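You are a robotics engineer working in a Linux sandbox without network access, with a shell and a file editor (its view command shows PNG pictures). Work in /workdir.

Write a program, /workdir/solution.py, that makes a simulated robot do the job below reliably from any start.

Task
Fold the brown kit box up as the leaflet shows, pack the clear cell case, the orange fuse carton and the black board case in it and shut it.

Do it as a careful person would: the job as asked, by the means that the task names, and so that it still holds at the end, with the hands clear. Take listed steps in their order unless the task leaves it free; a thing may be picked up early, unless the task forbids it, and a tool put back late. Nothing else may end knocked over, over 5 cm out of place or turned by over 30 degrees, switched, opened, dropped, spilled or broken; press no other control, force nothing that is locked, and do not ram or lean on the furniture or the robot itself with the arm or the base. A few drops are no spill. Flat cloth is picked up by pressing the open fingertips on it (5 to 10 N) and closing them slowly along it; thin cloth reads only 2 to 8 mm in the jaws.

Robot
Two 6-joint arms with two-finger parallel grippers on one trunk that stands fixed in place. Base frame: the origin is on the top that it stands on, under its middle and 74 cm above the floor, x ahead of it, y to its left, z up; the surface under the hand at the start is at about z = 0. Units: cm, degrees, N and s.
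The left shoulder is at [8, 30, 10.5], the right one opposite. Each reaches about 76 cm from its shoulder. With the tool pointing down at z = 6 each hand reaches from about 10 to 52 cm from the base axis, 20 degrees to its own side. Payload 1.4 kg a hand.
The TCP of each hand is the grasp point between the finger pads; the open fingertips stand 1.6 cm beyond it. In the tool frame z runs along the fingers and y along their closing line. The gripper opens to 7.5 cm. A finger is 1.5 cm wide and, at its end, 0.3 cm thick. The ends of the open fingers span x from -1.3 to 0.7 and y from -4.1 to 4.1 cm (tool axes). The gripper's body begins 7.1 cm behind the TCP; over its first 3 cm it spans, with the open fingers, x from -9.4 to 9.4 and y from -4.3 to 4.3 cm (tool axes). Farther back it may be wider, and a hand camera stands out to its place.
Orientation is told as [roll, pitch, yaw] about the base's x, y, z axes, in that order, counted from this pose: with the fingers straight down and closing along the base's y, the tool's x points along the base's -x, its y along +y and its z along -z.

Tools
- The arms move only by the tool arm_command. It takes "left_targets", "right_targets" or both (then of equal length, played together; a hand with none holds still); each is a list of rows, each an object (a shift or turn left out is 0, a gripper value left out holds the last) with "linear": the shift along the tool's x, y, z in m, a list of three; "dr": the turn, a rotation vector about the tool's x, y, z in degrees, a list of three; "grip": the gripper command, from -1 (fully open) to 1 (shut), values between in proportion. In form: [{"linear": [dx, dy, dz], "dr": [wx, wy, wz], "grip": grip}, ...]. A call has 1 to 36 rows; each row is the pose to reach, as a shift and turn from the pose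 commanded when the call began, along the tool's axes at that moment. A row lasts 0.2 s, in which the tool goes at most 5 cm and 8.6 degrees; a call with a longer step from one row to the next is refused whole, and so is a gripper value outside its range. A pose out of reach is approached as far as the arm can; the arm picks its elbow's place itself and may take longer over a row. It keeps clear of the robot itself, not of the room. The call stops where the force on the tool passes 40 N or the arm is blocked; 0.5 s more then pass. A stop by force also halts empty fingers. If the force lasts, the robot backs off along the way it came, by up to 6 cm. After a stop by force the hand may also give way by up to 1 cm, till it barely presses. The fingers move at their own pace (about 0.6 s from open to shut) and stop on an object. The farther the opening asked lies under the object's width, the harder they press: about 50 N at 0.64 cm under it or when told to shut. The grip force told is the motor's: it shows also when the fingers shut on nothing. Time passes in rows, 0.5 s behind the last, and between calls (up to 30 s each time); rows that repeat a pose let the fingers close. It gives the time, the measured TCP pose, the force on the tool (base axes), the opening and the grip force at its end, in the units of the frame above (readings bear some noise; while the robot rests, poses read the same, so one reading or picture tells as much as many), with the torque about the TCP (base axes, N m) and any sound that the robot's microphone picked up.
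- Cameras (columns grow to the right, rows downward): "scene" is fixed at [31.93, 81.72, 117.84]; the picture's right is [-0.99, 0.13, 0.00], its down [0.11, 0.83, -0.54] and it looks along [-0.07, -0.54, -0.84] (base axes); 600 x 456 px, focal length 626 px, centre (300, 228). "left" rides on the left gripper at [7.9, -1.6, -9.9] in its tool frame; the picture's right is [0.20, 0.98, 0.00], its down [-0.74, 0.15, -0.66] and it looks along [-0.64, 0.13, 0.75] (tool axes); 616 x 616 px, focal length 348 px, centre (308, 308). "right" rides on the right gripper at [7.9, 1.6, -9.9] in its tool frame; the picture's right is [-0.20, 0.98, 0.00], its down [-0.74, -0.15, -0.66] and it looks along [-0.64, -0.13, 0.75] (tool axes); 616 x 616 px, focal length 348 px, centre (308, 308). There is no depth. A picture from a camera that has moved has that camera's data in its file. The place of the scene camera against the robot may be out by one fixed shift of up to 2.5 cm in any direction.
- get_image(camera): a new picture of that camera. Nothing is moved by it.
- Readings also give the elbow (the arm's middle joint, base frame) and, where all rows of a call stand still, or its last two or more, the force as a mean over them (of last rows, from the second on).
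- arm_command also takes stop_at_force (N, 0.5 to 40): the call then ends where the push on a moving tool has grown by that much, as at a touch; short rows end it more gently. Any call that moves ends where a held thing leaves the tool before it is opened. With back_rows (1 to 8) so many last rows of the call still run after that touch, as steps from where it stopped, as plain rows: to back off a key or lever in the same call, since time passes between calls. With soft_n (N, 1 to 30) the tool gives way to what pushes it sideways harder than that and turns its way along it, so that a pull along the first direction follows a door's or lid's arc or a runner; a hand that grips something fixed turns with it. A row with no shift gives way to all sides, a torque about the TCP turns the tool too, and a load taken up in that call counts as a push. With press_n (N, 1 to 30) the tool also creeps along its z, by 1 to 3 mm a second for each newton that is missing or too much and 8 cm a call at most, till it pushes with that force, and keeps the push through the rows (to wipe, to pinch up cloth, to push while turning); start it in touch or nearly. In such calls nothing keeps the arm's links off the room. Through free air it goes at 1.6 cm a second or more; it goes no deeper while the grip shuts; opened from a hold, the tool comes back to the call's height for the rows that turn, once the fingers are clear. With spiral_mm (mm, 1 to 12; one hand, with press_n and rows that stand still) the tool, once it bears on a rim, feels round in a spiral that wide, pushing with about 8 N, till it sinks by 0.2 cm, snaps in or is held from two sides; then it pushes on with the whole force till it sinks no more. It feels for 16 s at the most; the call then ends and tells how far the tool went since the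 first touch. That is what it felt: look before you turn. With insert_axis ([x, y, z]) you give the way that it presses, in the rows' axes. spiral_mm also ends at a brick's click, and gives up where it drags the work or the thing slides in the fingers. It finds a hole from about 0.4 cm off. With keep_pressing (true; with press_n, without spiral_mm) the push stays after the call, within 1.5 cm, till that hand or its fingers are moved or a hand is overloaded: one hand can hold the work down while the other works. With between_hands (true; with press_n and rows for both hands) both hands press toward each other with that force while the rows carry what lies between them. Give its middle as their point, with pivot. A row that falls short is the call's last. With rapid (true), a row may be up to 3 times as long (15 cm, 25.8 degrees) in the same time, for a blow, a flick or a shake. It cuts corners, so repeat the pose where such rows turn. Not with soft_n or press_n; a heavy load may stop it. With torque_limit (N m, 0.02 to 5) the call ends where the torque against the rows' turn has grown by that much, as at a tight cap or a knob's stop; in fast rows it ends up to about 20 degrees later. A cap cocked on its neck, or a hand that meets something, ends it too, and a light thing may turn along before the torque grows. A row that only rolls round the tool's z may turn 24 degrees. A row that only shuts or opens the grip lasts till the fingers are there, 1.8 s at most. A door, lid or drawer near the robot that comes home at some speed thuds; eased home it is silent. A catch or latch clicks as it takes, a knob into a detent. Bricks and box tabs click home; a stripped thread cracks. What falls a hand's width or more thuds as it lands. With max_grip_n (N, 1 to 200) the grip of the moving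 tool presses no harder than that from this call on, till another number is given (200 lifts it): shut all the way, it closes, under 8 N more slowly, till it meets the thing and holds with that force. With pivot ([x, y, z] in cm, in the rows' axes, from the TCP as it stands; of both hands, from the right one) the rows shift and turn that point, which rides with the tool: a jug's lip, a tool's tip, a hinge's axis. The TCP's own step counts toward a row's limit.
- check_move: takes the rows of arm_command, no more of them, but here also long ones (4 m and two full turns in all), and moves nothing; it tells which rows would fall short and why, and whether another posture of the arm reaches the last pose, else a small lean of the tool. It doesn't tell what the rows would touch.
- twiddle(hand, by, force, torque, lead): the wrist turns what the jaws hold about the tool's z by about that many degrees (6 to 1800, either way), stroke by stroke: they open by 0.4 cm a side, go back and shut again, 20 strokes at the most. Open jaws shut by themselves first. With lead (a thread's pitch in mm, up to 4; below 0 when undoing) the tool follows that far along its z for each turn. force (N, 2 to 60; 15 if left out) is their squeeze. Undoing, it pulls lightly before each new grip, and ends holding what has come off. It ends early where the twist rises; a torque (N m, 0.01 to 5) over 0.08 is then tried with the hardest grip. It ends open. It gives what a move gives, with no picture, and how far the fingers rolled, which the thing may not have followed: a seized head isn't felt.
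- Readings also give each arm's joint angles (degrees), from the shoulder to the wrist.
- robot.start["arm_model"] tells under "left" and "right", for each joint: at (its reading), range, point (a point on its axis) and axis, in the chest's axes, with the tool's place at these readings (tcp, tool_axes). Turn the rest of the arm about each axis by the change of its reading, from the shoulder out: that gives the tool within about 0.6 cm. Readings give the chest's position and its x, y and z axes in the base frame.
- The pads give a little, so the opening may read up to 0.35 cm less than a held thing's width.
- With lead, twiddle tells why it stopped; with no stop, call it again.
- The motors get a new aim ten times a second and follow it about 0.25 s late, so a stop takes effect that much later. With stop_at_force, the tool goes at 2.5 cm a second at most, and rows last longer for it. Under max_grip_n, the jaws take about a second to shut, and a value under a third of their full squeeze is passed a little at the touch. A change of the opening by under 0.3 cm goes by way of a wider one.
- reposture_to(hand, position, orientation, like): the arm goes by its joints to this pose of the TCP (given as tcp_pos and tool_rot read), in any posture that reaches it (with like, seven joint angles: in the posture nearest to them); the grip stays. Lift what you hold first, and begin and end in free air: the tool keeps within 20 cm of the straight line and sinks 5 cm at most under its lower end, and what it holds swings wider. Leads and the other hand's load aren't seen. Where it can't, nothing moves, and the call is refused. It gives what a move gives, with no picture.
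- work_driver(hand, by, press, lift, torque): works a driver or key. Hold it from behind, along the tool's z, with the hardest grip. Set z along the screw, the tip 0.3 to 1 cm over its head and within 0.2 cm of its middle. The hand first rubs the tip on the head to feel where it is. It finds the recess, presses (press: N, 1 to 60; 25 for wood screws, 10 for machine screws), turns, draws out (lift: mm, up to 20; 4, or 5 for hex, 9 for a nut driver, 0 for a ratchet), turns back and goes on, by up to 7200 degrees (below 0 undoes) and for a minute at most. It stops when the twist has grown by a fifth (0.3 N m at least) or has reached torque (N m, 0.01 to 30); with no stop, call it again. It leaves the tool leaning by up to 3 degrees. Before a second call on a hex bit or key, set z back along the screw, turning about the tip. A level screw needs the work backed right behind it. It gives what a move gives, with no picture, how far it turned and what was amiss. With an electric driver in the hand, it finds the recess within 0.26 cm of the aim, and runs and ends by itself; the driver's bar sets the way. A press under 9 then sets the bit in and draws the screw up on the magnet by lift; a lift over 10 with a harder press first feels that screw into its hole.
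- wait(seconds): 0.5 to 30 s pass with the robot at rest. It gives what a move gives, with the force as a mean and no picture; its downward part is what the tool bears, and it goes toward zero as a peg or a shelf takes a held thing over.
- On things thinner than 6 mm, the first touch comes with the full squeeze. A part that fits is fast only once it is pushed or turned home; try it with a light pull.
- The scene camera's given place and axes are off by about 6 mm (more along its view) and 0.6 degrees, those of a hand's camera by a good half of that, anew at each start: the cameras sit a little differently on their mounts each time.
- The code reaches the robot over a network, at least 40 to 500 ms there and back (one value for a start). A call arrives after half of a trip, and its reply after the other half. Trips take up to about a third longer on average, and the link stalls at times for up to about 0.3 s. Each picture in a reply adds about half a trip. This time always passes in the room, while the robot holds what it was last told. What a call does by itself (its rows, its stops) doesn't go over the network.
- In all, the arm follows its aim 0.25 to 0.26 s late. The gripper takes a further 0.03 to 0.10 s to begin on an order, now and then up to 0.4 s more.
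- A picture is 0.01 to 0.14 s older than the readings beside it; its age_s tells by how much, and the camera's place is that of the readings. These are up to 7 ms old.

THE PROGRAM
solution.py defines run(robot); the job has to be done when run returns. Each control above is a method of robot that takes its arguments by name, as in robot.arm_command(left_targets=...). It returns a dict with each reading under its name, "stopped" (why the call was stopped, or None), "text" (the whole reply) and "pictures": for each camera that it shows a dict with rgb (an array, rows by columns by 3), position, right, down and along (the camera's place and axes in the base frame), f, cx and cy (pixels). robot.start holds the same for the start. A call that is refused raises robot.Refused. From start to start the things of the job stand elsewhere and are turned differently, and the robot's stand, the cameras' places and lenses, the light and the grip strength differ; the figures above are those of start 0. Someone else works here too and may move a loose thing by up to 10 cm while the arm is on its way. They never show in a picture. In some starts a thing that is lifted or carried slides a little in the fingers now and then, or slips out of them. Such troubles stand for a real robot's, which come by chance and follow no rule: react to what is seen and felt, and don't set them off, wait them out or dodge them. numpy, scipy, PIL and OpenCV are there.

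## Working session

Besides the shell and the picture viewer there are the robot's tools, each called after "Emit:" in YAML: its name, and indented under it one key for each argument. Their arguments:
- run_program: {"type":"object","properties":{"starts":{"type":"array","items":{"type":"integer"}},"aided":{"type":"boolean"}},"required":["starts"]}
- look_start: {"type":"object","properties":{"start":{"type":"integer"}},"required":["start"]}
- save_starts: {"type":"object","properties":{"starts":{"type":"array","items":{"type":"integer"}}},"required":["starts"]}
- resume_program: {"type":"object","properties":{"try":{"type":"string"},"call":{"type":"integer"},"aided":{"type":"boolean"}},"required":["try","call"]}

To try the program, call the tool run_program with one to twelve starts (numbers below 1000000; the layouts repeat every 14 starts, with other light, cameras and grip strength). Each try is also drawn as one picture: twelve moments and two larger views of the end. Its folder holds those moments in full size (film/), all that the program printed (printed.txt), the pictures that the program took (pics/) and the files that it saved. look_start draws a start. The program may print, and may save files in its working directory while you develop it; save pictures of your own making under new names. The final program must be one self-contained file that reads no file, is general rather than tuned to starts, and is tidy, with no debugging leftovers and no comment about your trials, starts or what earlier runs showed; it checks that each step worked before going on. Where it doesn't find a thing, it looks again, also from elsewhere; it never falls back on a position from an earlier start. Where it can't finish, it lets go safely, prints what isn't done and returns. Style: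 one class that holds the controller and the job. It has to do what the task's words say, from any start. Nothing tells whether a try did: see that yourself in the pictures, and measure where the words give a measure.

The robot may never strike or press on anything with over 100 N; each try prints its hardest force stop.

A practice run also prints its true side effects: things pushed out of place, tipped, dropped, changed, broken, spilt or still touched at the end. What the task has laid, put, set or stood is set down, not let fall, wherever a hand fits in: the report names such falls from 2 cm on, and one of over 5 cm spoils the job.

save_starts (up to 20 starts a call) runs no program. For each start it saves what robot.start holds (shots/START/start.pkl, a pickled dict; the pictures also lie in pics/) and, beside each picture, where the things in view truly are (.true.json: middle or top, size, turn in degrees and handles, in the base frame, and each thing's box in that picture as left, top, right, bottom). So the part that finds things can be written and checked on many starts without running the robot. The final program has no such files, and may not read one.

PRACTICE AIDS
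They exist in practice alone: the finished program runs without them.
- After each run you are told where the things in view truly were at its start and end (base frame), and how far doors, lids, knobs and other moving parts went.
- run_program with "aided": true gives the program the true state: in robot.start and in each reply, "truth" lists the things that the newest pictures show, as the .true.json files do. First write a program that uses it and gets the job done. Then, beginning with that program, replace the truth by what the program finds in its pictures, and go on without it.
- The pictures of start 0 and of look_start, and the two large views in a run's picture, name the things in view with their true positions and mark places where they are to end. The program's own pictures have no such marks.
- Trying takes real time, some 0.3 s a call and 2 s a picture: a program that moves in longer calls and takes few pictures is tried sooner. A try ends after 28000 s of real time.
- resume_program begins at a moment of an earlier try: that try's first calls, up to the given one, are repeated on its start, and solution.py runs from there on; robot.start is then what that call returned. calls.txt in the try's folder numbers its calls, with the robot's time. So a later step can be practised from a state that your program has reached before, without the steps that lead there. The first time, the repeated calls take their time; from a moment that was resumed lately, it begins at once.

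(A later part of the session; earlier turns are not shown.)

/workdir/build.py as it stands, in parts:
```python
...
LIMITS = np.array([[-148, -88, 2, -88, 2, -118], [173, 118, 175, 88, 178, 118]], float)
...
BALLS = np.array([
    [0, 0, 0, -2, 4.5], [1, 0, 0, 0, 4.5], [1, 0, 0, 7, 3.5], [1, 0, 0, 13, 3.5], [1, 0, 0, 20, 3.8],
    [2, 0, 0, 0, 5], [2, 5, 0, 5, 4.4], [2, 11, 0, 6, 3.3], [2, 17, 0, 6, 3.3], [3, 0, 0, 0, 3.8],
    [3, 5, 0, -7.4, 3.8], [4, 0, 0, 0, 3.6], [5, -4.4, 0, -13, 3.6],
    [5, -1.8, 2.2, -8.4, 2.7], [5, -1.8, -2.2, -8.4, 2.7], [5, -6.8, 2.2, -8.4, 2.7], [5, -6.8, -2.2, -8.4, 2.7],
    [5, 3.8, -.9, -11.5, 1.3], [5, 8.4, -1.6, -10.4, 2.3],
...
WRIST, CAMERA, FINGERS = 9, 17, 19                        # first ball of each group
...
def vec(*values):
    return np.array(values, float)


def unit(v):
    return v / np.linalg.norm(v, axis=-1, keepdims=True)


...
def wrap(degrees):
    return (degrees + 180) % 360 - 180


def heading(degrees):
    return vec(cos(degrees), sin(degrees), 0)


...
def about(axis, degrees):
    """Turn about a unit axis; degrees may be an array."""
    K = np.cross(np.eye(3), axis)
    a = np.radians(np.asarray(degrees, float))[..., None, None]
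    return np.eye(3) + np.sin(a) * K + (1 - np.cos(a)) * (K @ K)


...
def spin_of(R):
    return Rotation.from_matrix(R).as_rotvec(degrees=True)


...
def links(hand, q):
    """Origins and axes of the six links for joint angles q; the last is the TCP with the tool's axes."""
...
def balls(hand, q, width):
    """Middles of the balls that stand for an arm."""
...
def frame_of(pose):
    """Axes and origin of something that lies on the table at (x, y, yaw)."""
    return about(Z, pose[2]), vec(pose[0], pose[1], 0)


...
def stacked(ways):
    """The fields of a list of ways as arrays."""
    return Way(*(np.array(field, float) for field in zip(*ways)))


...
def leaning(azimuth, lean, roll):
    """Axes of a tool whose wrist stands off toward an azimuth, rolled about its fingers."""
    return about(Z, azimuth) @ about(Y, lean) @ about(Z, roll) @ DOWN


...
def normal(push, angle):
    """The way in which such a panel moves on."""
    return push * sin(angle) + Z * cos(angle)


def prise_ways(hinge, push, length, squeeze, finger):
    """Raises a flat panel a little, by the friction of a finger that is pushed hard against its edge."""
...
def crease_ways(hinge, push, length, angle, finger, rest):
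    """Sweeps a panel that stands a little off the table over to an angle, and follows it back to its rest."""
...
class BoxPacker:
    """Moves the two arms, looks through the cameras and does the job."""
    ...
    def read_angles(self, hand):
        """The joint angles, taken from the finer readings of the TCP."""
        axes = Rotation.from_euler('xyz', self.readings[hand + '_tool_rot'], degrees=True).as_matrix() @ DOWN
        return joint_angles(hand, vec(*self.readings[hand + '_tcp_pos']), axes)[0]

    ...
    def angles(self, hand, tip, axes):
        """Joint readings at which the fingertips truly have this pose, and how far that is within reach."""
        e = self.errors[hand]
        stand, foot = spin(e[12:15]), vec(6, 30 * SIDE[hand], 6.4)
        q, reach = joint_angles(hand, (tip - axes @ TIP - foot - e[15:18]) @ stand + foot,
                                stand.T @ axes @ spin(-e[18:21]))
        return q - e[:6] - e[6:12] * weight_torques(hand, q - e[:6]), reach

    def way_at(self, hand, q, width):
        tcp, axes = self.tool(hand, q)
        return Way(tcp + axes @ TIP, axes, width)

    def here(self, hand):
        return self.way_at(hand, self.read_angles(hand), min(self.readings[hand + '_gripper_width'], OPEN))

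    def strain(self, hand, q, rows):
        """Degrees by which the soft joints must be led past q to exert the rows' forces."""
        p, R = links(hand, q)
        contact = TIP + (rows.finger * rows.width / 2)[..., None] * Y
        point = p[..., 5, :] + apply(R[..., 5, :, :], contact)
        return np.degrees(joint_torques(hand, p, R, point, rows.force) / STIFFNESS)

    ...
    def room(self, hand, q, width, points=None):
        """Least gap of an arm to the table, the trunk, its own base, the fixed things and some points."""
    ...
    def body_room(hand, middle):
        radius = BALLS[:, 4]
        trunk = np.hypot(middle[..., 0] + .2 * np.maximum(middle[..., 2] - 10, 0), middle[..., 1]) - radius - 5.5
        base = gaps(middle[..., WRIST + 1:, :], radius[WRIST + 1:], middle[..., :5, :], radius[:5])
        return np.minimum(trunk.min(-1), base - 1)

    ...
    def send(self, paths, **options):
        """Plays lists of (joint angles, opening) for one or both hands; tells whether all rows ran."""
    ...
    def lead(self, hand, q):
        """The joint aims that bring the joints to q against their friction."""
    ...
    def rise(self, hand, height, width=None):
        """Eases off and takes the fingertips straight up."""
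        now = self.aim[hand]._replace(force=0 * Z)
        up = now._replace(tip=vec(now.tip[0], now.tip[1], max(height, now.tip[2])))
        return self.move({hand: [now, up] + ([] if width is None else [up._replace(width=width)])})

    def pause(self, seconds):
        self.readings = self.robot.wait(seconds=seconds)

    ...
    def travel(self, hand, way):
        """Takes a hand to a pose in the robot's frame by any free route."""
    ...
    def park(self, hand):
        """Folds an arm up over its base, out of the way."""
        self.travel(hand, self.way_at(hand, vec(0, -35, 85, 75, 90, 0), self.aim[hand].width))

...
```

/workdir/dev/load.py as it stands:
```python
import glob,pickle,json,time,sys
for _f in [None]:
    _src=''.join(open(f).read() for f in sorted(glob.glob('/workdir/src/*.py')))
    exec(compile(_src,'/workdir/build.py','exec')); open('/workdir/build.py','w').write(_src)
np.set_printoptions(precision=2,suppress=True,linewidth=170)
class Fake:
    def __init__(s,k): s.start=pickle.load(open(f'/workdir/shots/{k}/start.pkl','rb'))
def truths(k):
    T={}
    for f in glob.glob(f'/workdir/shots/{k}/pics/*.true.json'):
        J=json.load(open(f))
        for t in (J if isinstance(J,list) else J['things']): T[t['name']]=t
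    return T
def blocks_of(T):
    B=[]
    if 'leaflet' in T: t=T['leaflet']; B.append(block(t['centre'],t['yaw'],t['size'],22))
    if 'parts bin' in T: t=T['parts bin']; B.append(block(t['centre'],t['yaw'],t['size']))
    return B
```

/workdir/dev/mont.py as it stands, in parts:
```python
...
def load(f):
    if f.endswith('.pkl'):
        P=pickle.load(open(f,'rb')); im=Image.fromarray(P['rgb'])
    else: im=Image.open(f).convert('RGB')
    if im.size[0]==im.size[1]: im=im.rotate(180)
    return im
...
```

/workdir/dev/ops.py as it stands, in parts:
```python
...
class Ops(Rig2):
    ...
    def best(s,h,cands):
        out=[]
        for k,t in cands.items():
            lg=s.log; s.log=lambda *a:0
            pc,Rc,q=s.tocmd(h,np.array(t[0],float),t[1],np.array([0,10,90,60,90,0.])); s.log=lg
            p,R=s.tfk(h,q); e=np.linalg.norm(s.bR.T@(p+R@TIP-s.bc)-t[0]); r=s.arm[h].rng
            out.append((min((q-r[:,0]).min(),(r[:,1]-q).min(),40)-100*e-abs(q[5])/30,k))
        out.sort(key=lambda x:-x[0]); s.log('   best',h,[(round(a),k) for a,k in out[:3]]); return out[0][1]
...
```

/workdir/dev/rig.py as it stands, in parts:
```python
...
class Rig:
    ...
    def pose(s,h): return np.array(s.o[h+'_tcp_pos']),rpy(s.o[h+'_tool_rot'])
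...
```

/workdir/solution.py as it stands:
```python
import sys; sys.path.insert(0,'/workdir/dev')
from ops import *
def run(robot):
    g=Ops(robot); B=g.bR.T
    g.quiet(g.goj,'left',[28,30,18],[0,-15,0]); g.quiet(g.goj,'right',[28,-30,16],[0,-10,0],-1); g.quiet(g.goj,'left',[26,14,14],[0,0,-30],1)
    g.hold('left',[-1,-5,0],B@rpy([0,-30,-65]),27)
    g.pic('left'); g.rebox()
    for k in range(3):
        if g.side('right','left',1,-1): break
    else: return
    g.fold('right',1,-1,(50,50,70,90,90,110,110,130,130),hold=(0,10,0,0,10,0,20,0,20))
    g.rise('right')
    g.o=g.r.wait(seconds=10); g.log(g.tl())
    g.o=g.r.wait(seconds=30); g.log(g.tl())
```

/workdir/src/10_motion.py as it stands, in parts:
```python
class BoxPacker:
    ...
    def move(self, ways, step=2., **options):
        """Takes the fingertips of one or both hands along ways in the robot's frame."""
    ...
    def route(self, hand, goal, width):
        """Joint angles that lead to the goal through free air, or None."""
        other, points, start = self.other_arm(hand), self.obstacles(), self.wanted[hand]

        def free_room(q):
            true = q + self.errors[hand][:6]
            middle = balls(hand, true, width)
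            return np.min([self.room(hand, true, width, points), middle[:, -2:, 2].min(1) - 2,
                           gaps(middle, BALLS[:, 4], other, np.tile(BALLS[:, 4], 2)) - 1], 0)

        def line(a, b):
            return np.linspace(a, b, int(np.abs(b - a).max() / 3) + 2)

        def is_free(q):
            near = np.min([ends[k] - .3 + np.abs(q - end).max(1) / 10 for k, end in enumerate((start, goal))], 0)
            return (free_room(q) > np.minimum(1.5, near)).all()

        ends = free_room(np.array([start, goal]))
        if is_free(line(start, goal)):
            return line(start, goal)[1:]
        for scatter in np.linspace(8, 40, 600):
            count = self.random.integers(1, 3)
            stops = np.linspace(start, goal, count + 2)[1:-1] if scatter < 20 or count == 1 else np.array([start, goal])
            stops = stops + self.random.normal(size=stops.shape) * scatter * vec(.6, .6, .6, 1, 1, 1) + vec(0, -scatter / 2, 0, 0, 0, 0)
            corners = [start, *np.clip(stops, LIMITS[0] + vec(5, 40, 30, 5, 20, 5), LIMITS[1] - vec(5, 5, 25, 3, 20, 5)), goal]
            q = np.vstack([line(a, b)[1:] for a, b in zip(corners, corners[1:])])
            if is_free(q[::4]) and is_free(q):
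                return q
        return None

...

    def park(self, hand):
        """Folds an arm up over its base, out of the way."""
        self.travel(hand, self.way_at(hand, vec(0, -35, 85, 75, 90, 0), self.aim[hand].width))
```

```bash
cd /workdir && cat > /tmp/d.py <<'E'
exec(open('/workdir/dev/load.py').read())
g=BoxPacker(Fake(0)); g.blocks=[]
h='left'
for N,L,ang in ((16,3.88,133),(12,3.88,133)):
  print('N',N,'rows r of edge; cols push dir rel. to outward radial'); print('   ',' '.join(f'{d:7d}' for d in range(0,181,30)))
  for r in range(12,58,5):
    line=[]
    for d in range(0,181,30):
        push=heading(d); edge=vec(6+r,30,.15); H=edge+push*L; best=(-99,'')
        for f in (1,-1):
            st={**prise_ways(H,push,L,N,f),**crease_ways(H,push,L,ang,f,80)}
            rows=stacked([w for s in st.values() for w in s])
            q,reach=g.angles(h,rows.tip,rows.axes); led=q+g.strain(h,q,rows)
            m=(np.minimum(np.minimum(led,q)-LIMITS[0],LIMITS[1]-np.maximum(led,q))/3).min(0)
            c={f'j{i+1}':m[i] for i in range(6)}; c['el']=((np.minimum(q[:,2],led[:,2])-25)/3).min(); c['re']=reach.min()*5
            c['ro']=g.room(h,q,rows.width).min(); c['bo']=g.body_room(h,balls(h,led,rows.width)).min()
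            k=min(c,key=c.get); best=max(best,(c[k],k))
        line.append(f'{best[0]:5.1f}{best[1]}')
    print(f'{r:3d}',' '.join(line))
E
python3 /tmp/d.py
```

```text
N 16 rows r of edge; cols push dir rel. to outward radial
          0      30      60      90     120     150     180
 12  -0.1ro   1.2ro  -3.2ro  -5.7bo  -5.6bo  -4.1bo  -7.3bo
 17   4.4ro   4.4ro   0.4ro  -1.0bo  -3.4bo  -1.5bo  -6.3bo
 22   4.4ro   4.4ro   4.4ro   3.9bo   1.0bo   1.3bo  -5.6bo
 27   4.4ro   4.4ro   4.4ro   4.4ro   4.4ro   3.8j4  -1.2bo
 32   4.4ro   4.4ro   4.4ro   4.4ro   4.0j4   3.0j4   1.2j4
 37   4.4ro   4.4ro   4.4ro   3.5j4   2.3j4   1.6j4   0.3j4
 42   4.4ro   3.5j4   1.8j4  -0.2j4  -1.0j4   0.1j6  -1.4j4
 47  -3.8el  -0.0j6 -10.2j6 -14.3re -11.2re  -1.8j4  -4.1j4
 52 -25.4re -13.2re -10.4j6 -21.1j6 -11.5j6  -7.6j4 -16.3re
 57 -49.2re -36.8re -23.4re -21.1j6 -21.9re -29.0re -39.1re
N 12 rows r of edge; cols push dir rel. to outward radial
          0      30      60      90     120     150     180
 12  -0.1ro   1.2ro  -3.2ro  -5.7bo  -5.4bo  -3.7bo  -7.4bo
 17   4.4ro   4.4ro   0.4ro  -1.0bo  -2.6bo  -1.1bo  -7.6bo
 22   4.4ro   4.4ro   4.4ro   3.9bo   1.9bo   2.1bo  -3.7bo
 27   4.4ro   4.4ro   4.4ro   4.4ro   4.4ro   3.9j4   1.2bo
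 32   4.4ro   4.4ro   4.4ro   4.4ro   4.0j4   3.2j4   2.9j4
 37   4.4ro   4.4ro   4.4ro   3.5j4   2.3j4   1.7j4   1.8j4
 42   4.4ro   3.5j4   1.8j4  -0.2j4  -1.0j4   0.1j6  -0.1j4
 47  -3.8el   0.3j6 -10.0j6 -14.3re -11.2re  -1.6j4  -4.1j4
 52 -25.4re -13.2re -10.1j6 -21.1j6 -11.5j6  -7.6j4 -16.3re
 57 -49.2re -36.8re -23.4re -21.1j6 -21.9re -29.0re -39.1re
```

```bash
cd /workdir && cat > dev/tail.py <<'E'

import pickle, time
np.set_printoptions(precision=1,suppress=True,linewidth=170)
TN={'left side':'left side','right side':'right side','front wall':'front','wall top':'rim','inner wall':'inner','back wall':'back','lid':'lid','lid flap':'flap','left lid wing':'left wing','right lid wing':'right wing',**{f'{a} {b} ear':f'{a} {b} ear' for a in HANDS for b in ('front','back')}}
def short(n): return ''.join(w[0] for w in n.split()).upper() if ' ' in n else n
class Spy:
    def __init__(s,r,g): s.r=r; s.g=g; s.start=r.start; s.Refused=r.Refused; s.n=0; s.truth={}; s.note(r.start)
    def note(s,o):
        s.time=o.get('time_s',getattr(s,'time',0))
        for t in o.get('truth') or []: s.truth[t['name']]=t
    def __getattr__(s,k):
        def f(**kw):
            s.n+=1; o=getattr(s.r,k)(**kw); s.note(o)
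            if k in('arm_command','wait','reposture_to'):
                extra=[l for l in o['text'].split('\n') if l and not l.startswith(('time_s','left_','right_','chest','left joints allow','right joints allow'))]
                if extra or o['stopped']: s.g.log('    !',o['stopped'],[e[:200] for e in extra])
            return o
        return f
class Dev(BoxPacker):
    def __init__(s,robot):
        s.logf=open('log.txt','w'); super().__init__(Spy(robot,s))
    def log(s,*a): print(f'#{s.robot.n} t{s.robot.time:.0f}',*a,file=s.logf,flush=True)
    def cal9(s):
        for h in HANDS:
            x=pickle.load(open(f'/workdir/dev/cal9_{h}.pkl','rb'))['x']; e=s.errors[h]
            e[:6]=x[:6]; e[6:12]=x[12:18]; e[12:15]=x[30:33]; e[15:18]=x[33:36]/5; e[18:21]=x[24:27]; s.aim[h]=s.here(h)
    def tfolds(s): return {TN[n[14:]]:t['now'] for n,t in s.robot.truth.items() if 'now' in t and n[14:] in TN}
    def tpose(s):
        t=s.robot.truth['brown kit box']; return vec(t['centre'][0],t['centre'][1],wrap(t['yaw']+90))
    def cheat(s,pic=True):
        if pic: s.robot.get_image(camera='scene')
        s.pose=s.tpose(); s.folds=s.tfolds()
    def tl(s):
        t=s.robot.truth.get('brown kit box')
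        if not t: return ''
        return ' '.join(f'{short(k)}={v:.0f}' for k,v in s.tfolds().items() if abs(v)>.5)+f" box{s.tpose()}"+(f" tilt{t['tilt']} z{t['centre'][2]}" if t['tilt'] or t['centre'][2]>.25 else '')
    def st(s,tag,*hands):
        R,t=frame_of(s.pose); out=[]
        for h in hands:
            w=s.here(h); out.append(f"{h[0]} {R.T@(w.tip-t)} e{R.T@(w.tip-s.aim[h].tip)} F{(R.T@vec(*s.readings[h+'_ft_force'])).round(0)} w{w.width:.1f}")
        s.log(tag,*out,'|',s.tl())
    def shot(s,c,name):
        P=s.robot.get_image(camera=c)['pictures'][c]; cv2.imwrite(name+'.png',P['rgb'][::-1,::-1,::-1] if c!='scene' else P['rgb'][...,::-1])
E
cat > dev/build.sh <<'E'
#!/bin/bash
# build.sh [experiment.py]: with an experiment, adds the dev tail
cd /workdir
if [ -n "$1" ]; then cat src/[0-8]*.py dev/tail.py "$1" > solution.py; else cat src/*.py > solution.py; fi
python3 -c "import ast;ast.parse(open('solution.py').read())"
E
chmod +x dev/build.sh; mkdir -p exp; cat > exp/e1.py <<'E'

def run(robot):
    g=Dev(robot); g.cal9(); g.cheat(); R=g.robot
    def err(h): return (g.read_angles(h)-g.sent[h]).round(2).tolist()
    def repost(h,q):
        p,A=links(h,q); rpy=Rotation.from_matrix(A[5]@DOWN).as_euler('xyz',degrees=True)
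        g.readings=R.reposture_to(hand=h,position=p[5].tolist(),orientation=rpy.tolist(),like=np.insert(q,2,0).tolist()); g.sent[h]=g.wanted[h]=q; g.aim[h]=g.way_at(h,q,g.aim[h].width)
        g.log('repost',h,err(h))
    for h in HANDS:
        g.rise(h,13); g.park(h); g.log('parked',h,err(h))
        for k in range(2):
            for d in (6,-6):
                q=g.wanted[h]+d; g.send({h:(g.lead(h,q[None]),[0.])}); g.pause(.5); g.log('rel',h,(g.read_angles(h)-q).round(2).tolist())
            if k==0: repost(h,g.wanted[h]+3)
    # probe the self-collision margins
    rng=np.random.default_rng(1); rec=[]
    for trial in range(4):
        g.park('right'); g.travel('left',Way(vec(26,6,4),leaning(130,25,[0,90,-90,45][trial]),0.))
        g.travel('right',Way(vec(24,-26,8),leaning(200,20,0),OPEN if trial%2 else 0.))
        for k in range(50):
            h='right'; w=g.aim[h].width
            tgt=[vec(26,6,4)+rng.normal(size=3)*[6,3,3],vec(2,-4,5)+rng.normal(size=3)*3,vec(12,-30,4)+rng.normal(size=3)*3][0 if k<30 else 1 if k<40 else 2]
            for _ in range(50):
                q1,re=g.angles(h,tgt,leaning(rng.uniform(0,360),rng.uniform(0,45),rng.uniform(-180,180)))
                if re>0 and (q1>LIMITS[0]+2).all() and (q1<LIMITS[1]-2).all(): break
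            else: continue
            Q=np.linspace(g.sent[h],q1,60)[24:]; p0,R0=(x[5] for x in links(h,g.sent[h])); p,A=(x[:,5] for x in links(h,Q))
            o=R.check_move(right_targets=[{'linear':a.tolist(),'dr':b.tolist()} for a,b in zip((p-p0)@R0/100,spin_of(R0.T@A))])
            rec.append((Q,w,g.sent['left'],g.read_angles('left'),o['text']))
    pickle.dump(rec,open('rec.pkl','wb'))
E
dev/build.sh exp/e1.py
```

```text
(no output)
```

Emit:
run_program:
  starts: [9]
  aided: true

```text
start 9: the program crashed; ended at 37 s after 25 calls; force stops 0; side effects: none; picture: runs/022_start9/film.png
truly, at the start (base frame, cm): brown kit box middle [20.9, -14.1, 0.2], turned 139.0 degrees; clear cell case middle [0.9, -11.5, 1.2], turned 148.0 degrees; brown kit box inside top [20.8, -14.3, 0.3], turned 139.0 degrees; orange fuse carton middle [20.2, 21.5, 1.4], turned -114.0 degrees; black board case middle [10.8, -47.2, 1.1], turned 38.0 degrees; parts bin middle [53.5, 35.0, 6.3], turned -90.0 degrees; brown kit box left side middle [29.2, -21.5, 0.2], turned to 0.0 degrees (shut 90.0, open 0.0); brown kit box left front ear middle [34.8, -15.1, 0.2], turned to 0.0 degrees (shut 90.0, open 0.0); brown kit box left back ear middle [23.7, -27.7, 0.2], turned to 0.0 degrees (shut 90.0, open 0.0); leaflet middle [54.7, -15.6, 13.3], turned -85.0 degrees; brown kit box left lid wing middle [17.6, -33.2, 0.2], turned to 0.0 degrees (shut 90.0, open 0.0); brown kit box front wall middle [26.4, -7.8, 0.2], turned to -0.0 degrees (shut 90.0, open 0.0); brown kit box back wall middle [15.3, -20.4, 0.2], turned to -0.0 degrees (shut 90.0, open 0.0); brown kit box wall top middle [27.9, -6.1, 0.2], turned to -0.0 degrees (shut 90.0, open 0.0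); brown kit box inner wall middle [29.4, -4.4, 0.2], turned to 0.0 degrees (shut 90.0, open 0.0); brown kit box lid middle [10.2, -26.3, 0.2], turned to -0.0 degrees (shut 90.0, open 0.0)
truly, at the end (base frame, cm): brown kit box middle [20.9, -14.1, 0.2], turned 139.0 degrees; clear cell case middle [0.9, -11.5, 1.2], turned 148.0 degrees; brown kit box inside top [20.8, -14.3, 0.3], turned 139.0 degrees; black board case middle [10.8, -47.2, 1.1], turned 38.0 degrees; brown kit box inner wall middle [29.4, -4.4, 0.2], turned to 0.0 degrees (shut 90.0, open 0.0); brown kit box right front ear middle [18.1, -0.4, 0.2], turned to 0.0 degrees (shut 90.0, open 0.0); brown kit box wall top middle [27.9, -6.1, 0.2], turned to -0.0 degrees (shut 90.0, open 0.0); brown kit box front wall middle [26.4, -7.8, 0.2], turned to -0.0 degrees (shut 90.0, open 0.0); parts bin middle [53.5, 35.0, 6.3], turned -90.0 degrees; brown kit box left front ear middle [34.8, -15.1, 0.2], turned to 0.0 degrees (shut 90.0, open 0.0); brown kit box right side middle [12.5, -6.8, 0.2], turned to 0.0 degrees (shut 90.0, open 0.0); brown kit box left back ear middle [23.7, -27.7, 0.2], turned to 0.0 degrees (shut 90.0, open 0.0); brown kit box left lid wing middle [17.6, -33.2, 0.2], turned to 0.0 degrees (shut 90.0, open 0.0); brown kit box left side middle [29.2, -21.5, 0.2], turned to 0.0 degrees (shut 90.0, open 0.0); leaflet middle [54.7, -15.6, 13.3], turned -85.0 degrees; brown kit box back wall middle [15.3, -20.4, 0.2], turned to -0.0 degrees (shut 90.0, open 0.0)
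truly, parts that move: brown kit box left side turns from 90 (shut) to 0 (open) degrees: 0 at the start, 0 to 0 on the way, 0 at the end; brown kit box left front ear turns from 90 (shut) to 0 (open) degrees: 0 at the start, 0 to 0 on the way, 0 at the end; brown kit box left back ear turns from 90 (shut) to 0 (open) degrees: 0 at the start, 0 to 0 on the way, 0 at the end; brown kit box left lid wing turns from 90 (shut) to 0 (open) degrees: 0 at the start, 0 to 0 on the way, 0 at the end; brown kit box front wall turns from 90 (shut) to 0 (open) degrees: -0 at the start, -0 to -0 on the way, -0 at the end; brown kit box back wall turns from 90 (shut) to 0 (open) degrees: -0 at the start, -0 to -0 on the way, -0 at the end; brown kit box wall top turns from 90 (shut) to 0 (open) degrees: -0 at the start, -0 to -0 on the way, -0 at the end; brown kit box inner wall turns from 90 (shut) to 0 (open) degrees: 0 at the start, 0 to 0 on the way, 0 at the end
Traceback (most recent call last):
  File "solution.py", line 712, in run
    g.park('right'); g.travel('left',Way(vec(26,6,4),leaning(130,25,[0,90,-90,45][trial]),0.))
                     ~~~~~~~~^^^^^^^^^^^^^^^^^^^^^^^^^^^^^^^^^^^^^^^^^^^^^^^^^^^^^^^^^^^^^^^^^
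  File "solution.py", line 574, in travel
    raise Trouble(f'the {hand} arm was stopped on its way')
<run_path>.Trouble: the left arm was stopped on its way
```

```bash
cd /workdir; cat runs/022_start9/log.txt | cut -c1-400; cat runs/022_start9/calls.txt | cut -c1-100 | tail -26 | head -14
```

```text
#3 t4 parked left [0.2, 0.23, -0.48, 0.75, -0.0, 0.31]
#5 t7 rel left [0.62, 0.75, -0.1, 0.01, 0.46, 0.29]
#7 t9 rel left [-0.17, -0.18, -0.23, 0.21, 0.14, -0.04]
#8 t10 repost left [0.19, -0.33, -0.41, -0.79, 0.07, -0.11]
#10 t13 rel left [-0.2, 0.37, 0.36, -0.09, 0.04, -0.19]
#12 t15 rel left [0.42, -0.58, 0.4, 0.08, 0.33, 0.2]
#14 t20 parked right [0.22, 0.27, -0.16, 0.5, -0.32, 0.09]
#16 t22 rel right [-0.19, 0.07, 0.23, -0.02, -0.13, -0.31]
#18 t24 rel right [-0.89, -0.42, 0.2, -0.06, -0.79, -0.34]
#19 t25 repost right [-0.17, -0.21, -0.62, -0.51, -0.36, -0.47]
#21 t28 rel right [-0.18, 0.45, -0.36, 0.41, -0.18, -0.28]
#23 t30 rel right [0.37, -0.39, 0.03, 0.27, 0.43, 0.1]
#25 t36     ! None ['left hand out of reach, approached as far as the arm can: row 22 (row 22: joint 6 at its end (1 is at the shoulder); short by 0.6 cm and 4.0 degrees)']
1 0.1 s get_image
2 1.3 s arm_command
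3 4.2 s arm_command
4 5.6 s arm_command
5 6.8 s wait
6 8.1 s arm_command
7 9.3 s wait
8 10.2 s reposture_to
9 11.6 s arm_command
10 12.8 s wait
11 14.0 s arm_command
12 15.3 s wait
13 16.6 s arm_command
14 19.5 s arm_command
```

```bash
cd /workdir && python3 - <<'E'
s=open('src/10_motion.py').read()
s=s.replace('''        ends = free_room(np.array([start, goal]))
''','''        if (goal < LIMITS[0]).any() or (goal > LIMITS[1]).any():
            return None
        ends = free_room(np.array([start, goal]))
''')
s=s.replace('''    def park(self, hand):''','''    def settle(self, hand):
        """Gives the arm its place anew in so many words, for all other moves only count from the last."""
        q = self.wanted[hand] + np.where(self.wanted[hand] > LIMITS.mean(0), -2, 2)
        p, R = links(hand, q)
        angles = Rotation.from_matrix(R[5] @ DOWN).as_euler('xyz', degrees=True)
        self.readings = self.robot.reposture_to(hand=hand, position=p[5].tolist(), orientation=angles.tolist(),
                                                like=np.insert(q, 2, 0).tolist())
        self.sent[hand] = self.wanted[hand] = q
        self.aim[hand] = self.way_at(hand, q, self.aim[hand].width)

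    def park(self, hand):''')
open('src/10_motion.py','w').write(s)
s=open('exp/e1.py').read()
a=s.index("    def err(h)"); b=s.index("    # probe")
s=s[:a]+"    for h in HANDS: g.rise(h,13); g.park(h); g.settle(h)\n"+s[b:]
s=s.replace("[0,90,-90,45]","[0,60,-90,-45]")
s+='''    g.park('right'); g.park('left')
    h='right'
    for N,d,turn in ((8,vec(2,6,0),0),(14,vec(0,6,0),15),(8,vec(0,6,0),-15),(20,vec(0,4,0),20)):
        g.cheat(); c=vec(*g.pose[:2],CARD)+heading(g.pose[2])*6; A=leaning(0,0,45); w=Way(c,A,OPEN)
        g.travel(h,w._replace(tip=c+4*Z)); g.move({h:[w,w._replace(force=-N*Z)]}); g.st('press',h)
        w2=Way(c+d,about(Z,turn)@A,OPEN,-N*Z+unit(d)*.4*N); g.move({h:[w._replace(force=w2.force),w2]},step=1); g.st(f'drag {N} {d} {turn}',h)
        g.rise(h,5); g.st('up',h)
'''
open('exp/e1.py','w').write(s)
E
dev/build.sh exp/e1.py
```

```text
(no output)
```

Emit:
run_program:
  starts: [9]
  aided: true

```text
start 9: the program crashed; ended at 11 s after 8 calls; force stops 0; side effects: none; picture: runs/023_start9/film.png
truly, at the start (base frame, cm): brown kit box middle [20.9, -14.1, 0.2], turned 139.0 degrees; clear cell case middle [0.9, -11.5, 1.2], turned 148.0 degrees; brown kit box inside top [20.8, -14.3, 0.3], turned 139.0 degrees; orange fuse carton middle [20.2, 21.5, 1.4], turned -114.0 degrees; black board case middle [10.8, -47.2, 1.1], turned 38.0 degrees; parts bin middle [53.5, 35.0, 6.3], turned -90.0 degrees; brown kit box left side middle [29.2, -21.5, 0.2], turned to 0.0 degrees (shut 90.0, open 0.0); brown kit box left front ear middle [34.8, -15.1, 0.2], turned to 0.0 degrees (shut 90.0, open 0.0); brown kit box left back ear middle [23.7, -27.7, 0.2], turned to 0.0 degrees (shut 90.0, open 0.0); leaflet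 middle [54.7, -15.6, 13.3], turned -85.0 degrees; brown kit box left lid wing middle [17.6, -33.2, 0.2], turned to 0.0 degrees (shut 90.0, open 0.0); brown kit box front wall middle [26.4, -7.8, 0.2], turned to -0.0 degrees (shut 90.0, open 0.0); brown kit box back wall middle [15.3, -20.4, 0.2], turned to -0.0 degrees (shut 90.0, open 0.0); brown kit box wall top middle [27.9, -6.1, 0.2], turned to -0.0 degrees (shut 90.0, open 0.0); brown kit box inner wall middle [29.4, -4.4, 0.2], turned to 0.0 degrees (shut 90.0, open 0.0); brown kit box lid middle [10.2, -26.3, 0.2], turned to -0.0 degrees (shut 90.0, open 0.0)
truly, at the end (base frame, cm): brown kit box middle [20.9, -14.1, 0.2], turned 139.0 degrees; clear cell case middle [0.9, -11.5, 1.2], turned 148.0 degrees; brown kit box inside top [20.8, -14.3, 0.3], turned 139.0 degrees; orange fuse carton middle [20.2, 21.5, 1.4], turned -114.0 degrees; black board case middle [10.8, -47.2, 1.1], turned 38.0 degrees; brown kit box left back ear middle [23.7, -27.7, 0.2], turned to 0.0 degrees (shut 90.0, open 0.0); brown kit box left lid wing middle [17.6, -33.2, 0.2], turned to 0.0 degrees (shut 90.0, open 0.0); brown kit box left side middle [29.2, -21.5, 0.2], turned to 0.0 degrees (shut 90.0, open 0.0); brown kit box back wall middle [15.3, -20.4, 0.2], turned to -0.0 degrees (shut 90.0, open 0.0); brown kit box lid middle [10.2, -26.3, 0.2], turned to -0.0 degrees (shut 90.0, open 0.0); brown kit box left front ear middle [34.8, -15.1, 0.2], turned to 0.0 degrees (shut 90.0, open 0.0); brown kit box lid flap middle [5.3, -31.9, 0.2], turned to 0.0 degrees (shut 90.0, open 0.0); parts bin middle [53.5, 35.0, 6.3], turned -90.0 degrees; brown kit box front wall middle [26.4, -7.8, 0.2], turned to -0.0 degrees (shut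 90.0, open 0.0); leaflet middle [54.7, -15.6, 13.3], turned -85.0 degrees; brown kit box right lid wing middle [2.4, -19.8, 0.2], turned to 0.0 degrees (shut 90.0, open 0.0)
truly, parts that move: brown kit box left side turns from 90 (shut) to 0 (open) degrees: 0 at the start, 0 to 0 on the way, 0 at the end; brown kit box left front ear turns from 90 (shut) to 0 (open) degrees: 0 at the start, 0 to 0 on the way, 0 at the end; brown kit box left back ear turns from 90 (shut) to 0 (open) degrees: 0 at the start, 0 to 0 on the way, 0 at the end; brown kit box left lid wing turns from 90 (shut) to 0 (open) degrees: 0 at the start, 0 to 0 on the way, 0 at the end; brown kit box front wall turns from 90 (shut) to 0 (open) degrees: -0 at the start, -0 to -0 on the way, -0 at the end; brown kit box back wall turns from 90 (shut) to 0 (open) degrees: -0 at the start, -0 to -0 on the way, -0 at the end; brown kit box wall top turns from 90 (shut) to 0 (open) degrees: -0 at the start, -0 to -0 on the way, -0 at the end; brown kit box inner wall turns from 90 (shut) to 0 (open) degrees: 0 at the start, 0 to 0 on the way, 0 at the end
Traceback (most recent call last):
  File "solution.py", line 714, in run
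    g.park('right'); g.travel('left',Way(vec(26,6,4),leaning(130,25,[0,60,-90,-45][trial]),0.))
                     ~~~~~~~~^^^^^^^^^^^^^^^^^^^^^^^^^^^^^^^^^^^^^^^^^^^^^^^^^^^^^^^^^^^^^^^^^^
  File "solution.py", line 573, in travel
    raise Trouble(f'the {hand} arm has no free way')
<run_path>.Trouble: the left arm has no free way
```

```bash
cd /workdir; d=$(ls -d runs/* | tail -1); cut -c1-220 $d/log.txt; python3 - <<E
import pickle
R=pickle.load(open('$d/rec.pkl','rb'))
for r in R[:3]+R[33:35]+R[43:45]: print(r[-1][:420].replace('\n',' / '))
E
```

```text
Traceback (most recent call last):
  File "<stdin>", line 2, in <module>
FileNotFoundError: [Errno 2] No such file or directory: 'runs/023_start9/rec.pkl'
```

```bash
cd /workdir && cat > dev/dry.py <<'E'
"""dry run of solution.py on a purely kinematic stand-in: python3 dev/dry.py START"""
import sys,os,pickle,json,glob,runpy,numpy as np
from scipy.spatial.transform import Rotation as Rot
D=np.diag([-1.,1,-1])
class Fake:
    class Refused(Exception): pass
    def __init__(s,k):
        s.start=pickle.load(open(f'/workdir/shots/{k}/start.pkl','rb')); s.o={k:v for k,v in s.start.items()}
        T={}
        for f in glob.glob(f'/workdir/shots/{k}/pics/*.true.json'):
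            J=json.load(open(f))
            for t in (J if isinstance(J,list) else J['things']): T[t['name']]=t
        s.start['truth']=s.o['truth']=list(T.values()); s.o['stopped']=None; s.o['text']=''; s.dry=True
    def arm_command(s,**kw):
        for h in ('left','right'):
            rows=kw.get(h+'_targets')
            if not rows: continue
            assert len(rows)<=36
            p=np.array(s.o[h+'_tcp_pos']); R=Rot.from_euler('xyz',s.o[h+'_tool_rot'],degrees=True).as_matrix()@D
            L=np.array([[0,0,0]]+[r['linear'] for r in rows])*100; assert np.linalg.norm(np.diff(L,axis=0),axis=1).max()<5,'step'
            A=Rot.from_rotvec([[0,0,0]]+[r['dr'] for r in rows],degrees=True); assert (A[:-1].inv()*A[1:]).magnitude().max()<np.radians(8.6),'turn'
            s.o[h+'_tcp_pos']=list(p+R@L[-1]); s.o[h+'_tool_rot']=list(Rot.from_matrix(R@A[-1].as_matrix()@D).as_euler('xyz',degrees=True))
            s.o[h+'_gripper_width']=(1-rows[-1]['grip'])*3.75; n=len(rows)
        s.o['time_s']+=.2*n+.5
        return dict(s.o)
    def reposture_to(s,hand,position,orientation,like=None): s.o[hand+'_tcp_pos']=position; s.o[hand+'_tool_rot']=orientation; return dict(s.o)
    def wait(s,seconds): s.o['time_s']+=seconds; return dict(s.o)
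    def get_image(s,camera): return dict(s.o)
    def check_move(s,**kw): return dict(s.o)
os.makedirs('/tmp/dry',exist_ok=True); os.chdir('/tmp/dry')
runpy.run_path('/workdir/solution.py')['run'](Fake(int(sys.argv[1])))
E
sed -i 's/\[0,60,-90,-45\]/[180,90,-90,135]/; s/leaning(200,20,0)/leaning(200,20,180)/; s/A=leaning(0,0,45)/A=leaning(0,0,20)/' exp/e1.py; dev/build.sh exp/e1.py; export OMP_NUM_THREADS=1; time python3 dev/dry.py 9 2>&1 | tail -5; tail -3 /tmp/dry/log.txt
```

```text
#237 t75 press r [ 5.5  0.9 -1.8] e[-0.5  0.9 -2.1] F[-1.  0. -0.] w7.5 |  box[  20.9  -14.1 -131. ]
#238 t77 drag 20 [0. 4. 0.] 20 r [-3.2 -4.4 -1.1] e[-6.1 -1.8 -1.4] F[-1.  0. -0.] w7.5 |  box[  20.9  -14.1 -131. ]
#239 t80 up r [ 2.9 -2.7  5.4] e[-0.  -0.1  0.4] F[-1.  0. -0.] w7.5 |  box[  20.9  -14.1 -131. ]
real	0m1.105s
user	0m1.022s
sys	0m0.064s
```

Emit:
run_program:
  starts: [9]
  aided: true

```text
start 9: the program ran to its end; ended at 128 s after 239 calls; force stops 0; side effects: none; picture: runs/024_start9/film.png
truly, at the start (base frame, cm): brown kit box middle [20.9, -14.1, 0.2], turned 139.0 degrees; clear cell case middle [0.9, -11.5, 1.2], turned 148.0 degrees; brown kit box inside top [20.8, -14.3, 0.3], turned 139.0 degrees; orange fuse carton middle [20.2, 21.5, 1.4], turned -114.0 degrees; black board case middle [10.8, -47.2, 1.1], turned 38.0 degrees; parts bin middle [53.5, 35.0, 6.3], turned -90.0 degrees; brown kit box left side middle [29.2, -21.5, 0.2], turned to 0.0 degrees (shut 90.0, open 0.0); brown kit box left front ear middle [34.8, -15.1, 0.2], turned to 0.0 degrees (shut 90.0, open 0.0); brown kit box left back ear middle [23.7, -27.7, 0.2], turned to 0.0 degrees (shut 90.0, open 0.0); leaflet middle [54.7, -15.6, 13.3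], turned -85.0 degrees; brown kit box left lid wing middle [17.6, -33.2, 0.2], turned to 0.0 degrees (shut 90.0, open 0.0); brown kit box front wall middle [26.4, -7.8, 0.2], turned to -0.0 degrees (shut 90.0, open 0.0); brown kit box back wall middle [15.3, -20.4, 0.2], turned to -0.0 degrees (shut 90.0, open 0.0); brown kit box wall top middle [27.9, -6.1, 0.2], turned to -0.0 degrees (shut 90.0, open 0.0); brown kit box inner wall middle [29.4, -4.4, 0.2], turned to 0.0 degrees (shut 90.0, open 0.0); brown kit box lid middle [10.2, -26.3, 0.2], turned to -0.0 degrees (shut 90.0, open 0.0)
truly, at the end (base frame, cm): brown kit box middle [21.7, 3.6, 0.2], turned 162.0 degrees; clear cell case middle [0.2, -11.0, 1.2], turned 151.0 degrees; brown kit box inside top [21.6, 3.5, 0.3], turned 162.0 degrees; orange fuse carton middle [20.2, 21.7, 1.4], turned -111.0 degrees; black board case middle [10.8, -47.2, 1.1], turned 38.0 degrees; brown kit box back wall middle [19.1, -4.4, 0.2], turned to -0.0 degrees (shut 90.0, open 0.0); brown kit box lid middle [16.7, -11.8, 0.2], turned to 0.1 degrees (shut 90.0, open 0.0); brown kit box right back ear middle [8.6, -0.9, 0.2], turned to 0.8 degrees (shut 90.0, open 0.0); brown kit box left back ear middle [29.7, -7.7, 0.2], turned to 0.6 degrees (shut 90.0, open 0.0); brown kit box right side middle [11.1, 7.0, 0.2], turned to 0.6 degrees (shut 90.0, open 0.0); brown kit box left side middle [32.3, 0.2, 0.2], turned to 0.4 degrees (shut 90.0, open 0.0); brown kit box front wall middle [24.3, 11.6, 0.2], turned to 0.2 degrees (shut 90.0, open 0.0); brown kit box right lid wing middle [7.0, -9.0, 0.2], turned to 0.6 degrees (shut 90.0, open 0.0); brown kit box left lid wing middle [26.3, -15.2, 0.2], turned to 0.3 degrees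 (shut 90.0, open 0.0); brown kit box wall top middle [25.0, 13.8, 0.2], turned to -0.0 degrees (shut 90.0, open 0.0); brown kit box lid flap middle [14.4, -18.9, 0.2], turned to 0.0 degrees (shut 90.0, open 0.0)
truly, parts that move: brown kit box left side turns from 90 (shut) to 0 (open) degrees: 0 at the start, 0 to 0.4 on the way, 0.4 at the end; brown kit box left front ear turns from 90 (shut) to 0 (open) degrees: 0 at the start, 0 to 0 on the way, -0 at the end; brown kit box left back ear turns from 90 (shut) to 0 (open) degrees: 0 at the start, 0 to 0.6 on the way, 0.6 at the end; brown kit box left lid wing turns from 90 (shut) to 0 (open) degrees: 0 at the start, 0 to 0.3 on the way, 0.3 at the end; brown kit box front wall turns from 90 (shut) to 0 (open) degrees: -0 at the start, -0 to 0.3 on the way, 0.2 at the end; brown kit box back wall turns from 90 (shut) to 0 (open) degrees: -0 at the start, -0 to 0.1 on the way, -0 at the end; brown kit box wall top turns from 90 (shut) to 0 (open) degrees: -0 at the start, -0 to -0 on the way, -0 at the end; brown kit box inner wall turns from 90 (shut) to 0 (open) degrees: 0 at the start, 0 to 0 on the way, 0 at the end
```

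```bash
cd /workdir; d=$(ls -d runs/* | tail -1); cut -c1-220 $d/log.txt; python3 - <<E
import pickle
R=pickle.load(open('$d/rec.pkl','rb'))
for r in R[:2]+R[33:35]+R[43:45]: print(r[-1][:420].replace('\n',' / '))
E
```

```text
#222 t99 press r [5.8 0.  0.1] e[-0.2  0.  -0.2] F[1. 0. 8.] w7.5 |  box[  20.9  -14.1 -131. ]
#223 t102 drag 8 [2. 6. 0.] 0 r [ 0.2 -2.5  0.2] e[ 0.  -0.1 -0.1] F[9. 1. 7.] w7.5 |  box[  22.4   -9.7 -130. ]
#224 t104 up r [ 0.4 -2.5  5. ] e[ 0.3 -0.1 -0. ] F[-1.  0. -4.] w7.5 |  box[  22.4   -9.6 -130. ]
#227 t107 press r [6.  0.1 0.1] e[ 0.   0.1 -0.2] F[ 2. -2. 15.] w7.5 |  box[  22.4   -9.6 -130. ]
#228 t109 drag 14 [0. 6. 0.] 15 r [ 1.1 -4.   0.2] e[-0.3 -0.1 -0.1] F[ 5.  5. 11.] w7.5 |  box[  21.9   -4.2 -121. ]
#229 t112 up r [ 1.6 -3.8  4.9] e[ 0.2  0.1 -0.1] F[-1.  0. -3.] w7.5 |  box[  21.9   -4.2 -121. ]
#232 t115 press r [6.  0.1 0.2] e[-0.   0.1 -0.1] F[ 3. -1.  9.] w7.5 |  box[  21.9   -4.2 -121. ]
#233 t117 drag 8 [0. 6. 0.] -15 r [ 1.  -3.1  0.2] e[ 0.2 -0.  -0.1] F[7. 2. 7.] w7.5 |  box[  22.3   -0.3 -119. ]
#234 t119 up r [ 1.  -3.1  4.8] e[ 0.1 -0.  -0.2] F[-0. -0. -4.] w7.5 |  box[  22.3   -0.3 -119. ]
#237 t123 press r [6.  0.1 0.1] e[-0.   0.1 -0.2] F[-1. -1. 23.] w7.5 |  box[  22.3   -0.3 -119. ]
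#238 t126 drag 20 [0. 4. 0.] 20 r [ 2.  -2.1  0.1] e[-0.5 -0.2 -0.2] F[11.  3. 18.] w7.5 | LBE=1 RW=1 RS=1 RBE=1 box[  21.7    3.6 -108. ]
#239 t128 up r [ 2.7 -1.9  4.8] e[ 0.2  0.1 -0.2] F[ 3.  1. -4.] w7.5 | LBE=1 RW=1 RS=1 RBE=1 box[  21.7    3.6 -108. ]
right hand would fall short: row 19, 20, 21, 22, 23, 24, 25, 26, 27, 28, 29, 30, 31, 32, 33, 34, 35, 36 (row 19: the arm would meet the other arm; short by 0.3 cm and 1.0 degrees; no clear posture reaches the last pose from here)
right hand would fall short: row 28, 29, 30, 31, 32, 33, 34, 35, 36 (row 28: the arm would meet the other arm; short by 0.8 cm and 1.0 degrees; no clear posture reaches the last pose from here; it does with the tool turned by [28.0, 11.0, 1.0] degrees about the base axes)
right hand would fall short: row 36 (row 36: the arm would meet the robot's body; short by 0.5 cm and 1.0 degrees; no clear posture reaches the last pose from here; it does with the tool turned by [-10.0, 11.0, -3.0] degrees about the base axes)
right hand would fall short: row 34, 35, 36 (row 34: the arm would meet the robot's body; short by 0.4 cm and 1.0 degrees; no clear posture reaches the last pose from here)
right hand would fall short: row 1, 2, 3, 4, 5, 6, 7, 8, 9, 10, 11, 12, 13, 14, 15, 16, 17, 18, 19, 20, 21, 22, 23, 24, 25, 26, 27, 28, 29, 30, 31, 32, 33, 34, 35, 36 (row 1: the arm would meet the robot's body; short by 4.7 cm and 7.0 degrees; no clear posture reaches the last pose from here)
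right hand would fall short: row 35, 36 (row 35: the arm would meet the robot's body; short by 0.4 cm and 1.0 degrees; no clear posture reaches the last pose from here; it does with the tool turned by [15.0, -3.0, -1.0] degrees about the base axes)
```

```bash
cd /workdir; cat > /tmp/c.py <<'E'
exec(open('/workdir/dev/load.py').read())
import re
R=pickle.load(open('/workdir/runs/024_start9/rec.pkl','rb')); r=BALLS[:,4]
out={'arm':[],'trunk':[],'base':[]}; free={'arm':[],'trunk':[],'base':[]}
for k,(Q,w,ql,qm,text) in enumerate(R):
    m=re.search(r'\(row (\d+): ([^;]*);',text); B=balls('right',Q,w); L=balls('left',ql,0.)
    D=np.linalg.norm(B[:,:,None]-L,axis=-1)-r[:,None]-r
    tr=np.hypot(B[...,0]+.2*np.maximum(B[...,2]-10,0),B[...,1])-r-5.5
    ba=np.linalg.norm(B[:,WRIST+1:,None]-B[:,None,:5],axis=-1)-r[WRIST+1:,None]-r[:5]
    i=int(m.group(1))-1 if m else 36
    if i>0:
        free['arm'].append(D[:i].min()); free['trunk'].append(tr[:i].min()); free['base'].append(ba[:i].min())
    if not m or i==0: continue
    if 'other arm' in m.group(2): a,b=np.unravel_index(D[i].argmin(),D[i].shape); out['arm'].append((round(D[i].min(),1),a,b))
    elif 'body' in m.group(2):
        if tr[i].min()<ba[i].min(): j=tr[i].argmin(); out['trunk'].append((round(tr[i].min(),1),j,int(B[i,j,2])))
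        else: a,b=np.unravel_index(ba[i].argmin(),ba[i].shape); out['base'].append((round(ba[i].min(),1),a+WRIST+1,b))
for k in out: print(k,' '.join(f'{g}({a},{b})' for g,a,b in sorted(out[k]))); print('   free min',np.sort(free[k])[:12].round(1))
E
python3 /tmp/c.py
```

```text
arm -3.8(19,15) -3.7(15,16) -3.7(21,20) -3.2(21,15) -3.2(21,15) -3.0(21,19) -2.9(17,12) -2.9(21,15) -2.8(18,12) -2.7(18,18) -2.6(15,23) -2.6(16,15) -2.6(17,19) -2.5(15,15) -2.5(15,15) -2.3(15,21) -2.2(13,16) -2.2(15,15) -2.1(21,15) -2.0(15,15) -2.0(15,16) -2.0(21,13) -2.0(21,19) -1.9(21,21) -1.8(18,10) -1.8(18,10) -1.7(18,15) -1.7(19,16) -1.7(21,15) -1.6(21,16) -1.5(15,15) -1.5(22,16) -1.4(15,13) -1.4(19,13) -1.4(19,15) -1.2(18,10) -1.2(18,10) -1.1(10,16) -1.1(13,16) -1.1(15,14) -1.1(18,10) -1.0(13,16) -1.0(18,10) -0.9(10,10) -0.9(18,15) -0.7(10,18) -0.7(16,18) -0.6(10,10) -0.6(22,15) -0.4(10,10) -0.4(13,21) -0.4(16,16) -0.4(18,10) -0.3(15,16) -0.2(10,10) -0.1(15,15) 0.0(10,10) 0.1(10,10) 0.1(10,10) 0.1(18,10) 0.2(16,22) 0.3(10,10) 0.3(13,16) 0.3(16,14) 0.3(18,10) 0.4(10,10) 0.4(18,10) 0.4(18,10) 0.5(10,10) 0.5(11,10) 0.5(15,14) 0.5(18,10) 0.5(21,15) 0.6(21,23) 0.7(10,10) 0.7(15,16) 0.7(21,14) 0.7(22,21) 0.9(10,10) 0.9(11,10) 0.9(15,14) 1.0(17,19) 1.1(10,10) 1.1(15,10) 1.1(15,15) 1.3(16,10) 1.3(18,17) 1.3(21,15) 1.4(10,10) 1.5(10,10) 1.6(21,16) 1.7(10,10) 1.8(10,10) 1.8(16,15) 1.9(10,10) 2.1(10,10) 2.3(10,10)
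   free min [-4.6 -4.5 -4.4 -4.1 -4.  -3.7 -3.6 -3.4 -3.3 -3.3 -3.2 -3.1]
trunk -7.3(10,23) -6.8(10,23) -6.2(10,21) -6.2(13,16) -6.0(10,23) -5.1(11,26) -4.7(15,20) -4.6(19,11) -4.4(15,16) -4.3(15,14) -4.2(15,17) -4.2(21,15) -4.0(21,11) -3.9(10,22) -3.8(16,12) -3.6(18,16) -3.6(21,11) -3.2(22,13) -3.0(19,12) -2.4(26,6) -1.9(19,5) -1.5(21,9)
   free min [-6.6 -6.2 -5.4 -5.3 -5.2 -4.9 -4.2 -4.1 -3.9 -3.9 -3.8 -3.7]
base -1.0(19,1) -0.7(19,1) -0.5(15,1) -0.1(20,1) -0.1(26,1) 0.0(24,1) -0.0(26,1) 0.1(19,1) 0.1(19,1) 0.2(14,1) 0.3(19,1) 0.7(20,1)
   free min [-0.8 -0.5 -0.2  0.1  0.1  0.2  0.3  0.3  0.4  0.4  0.6  0.6]
```

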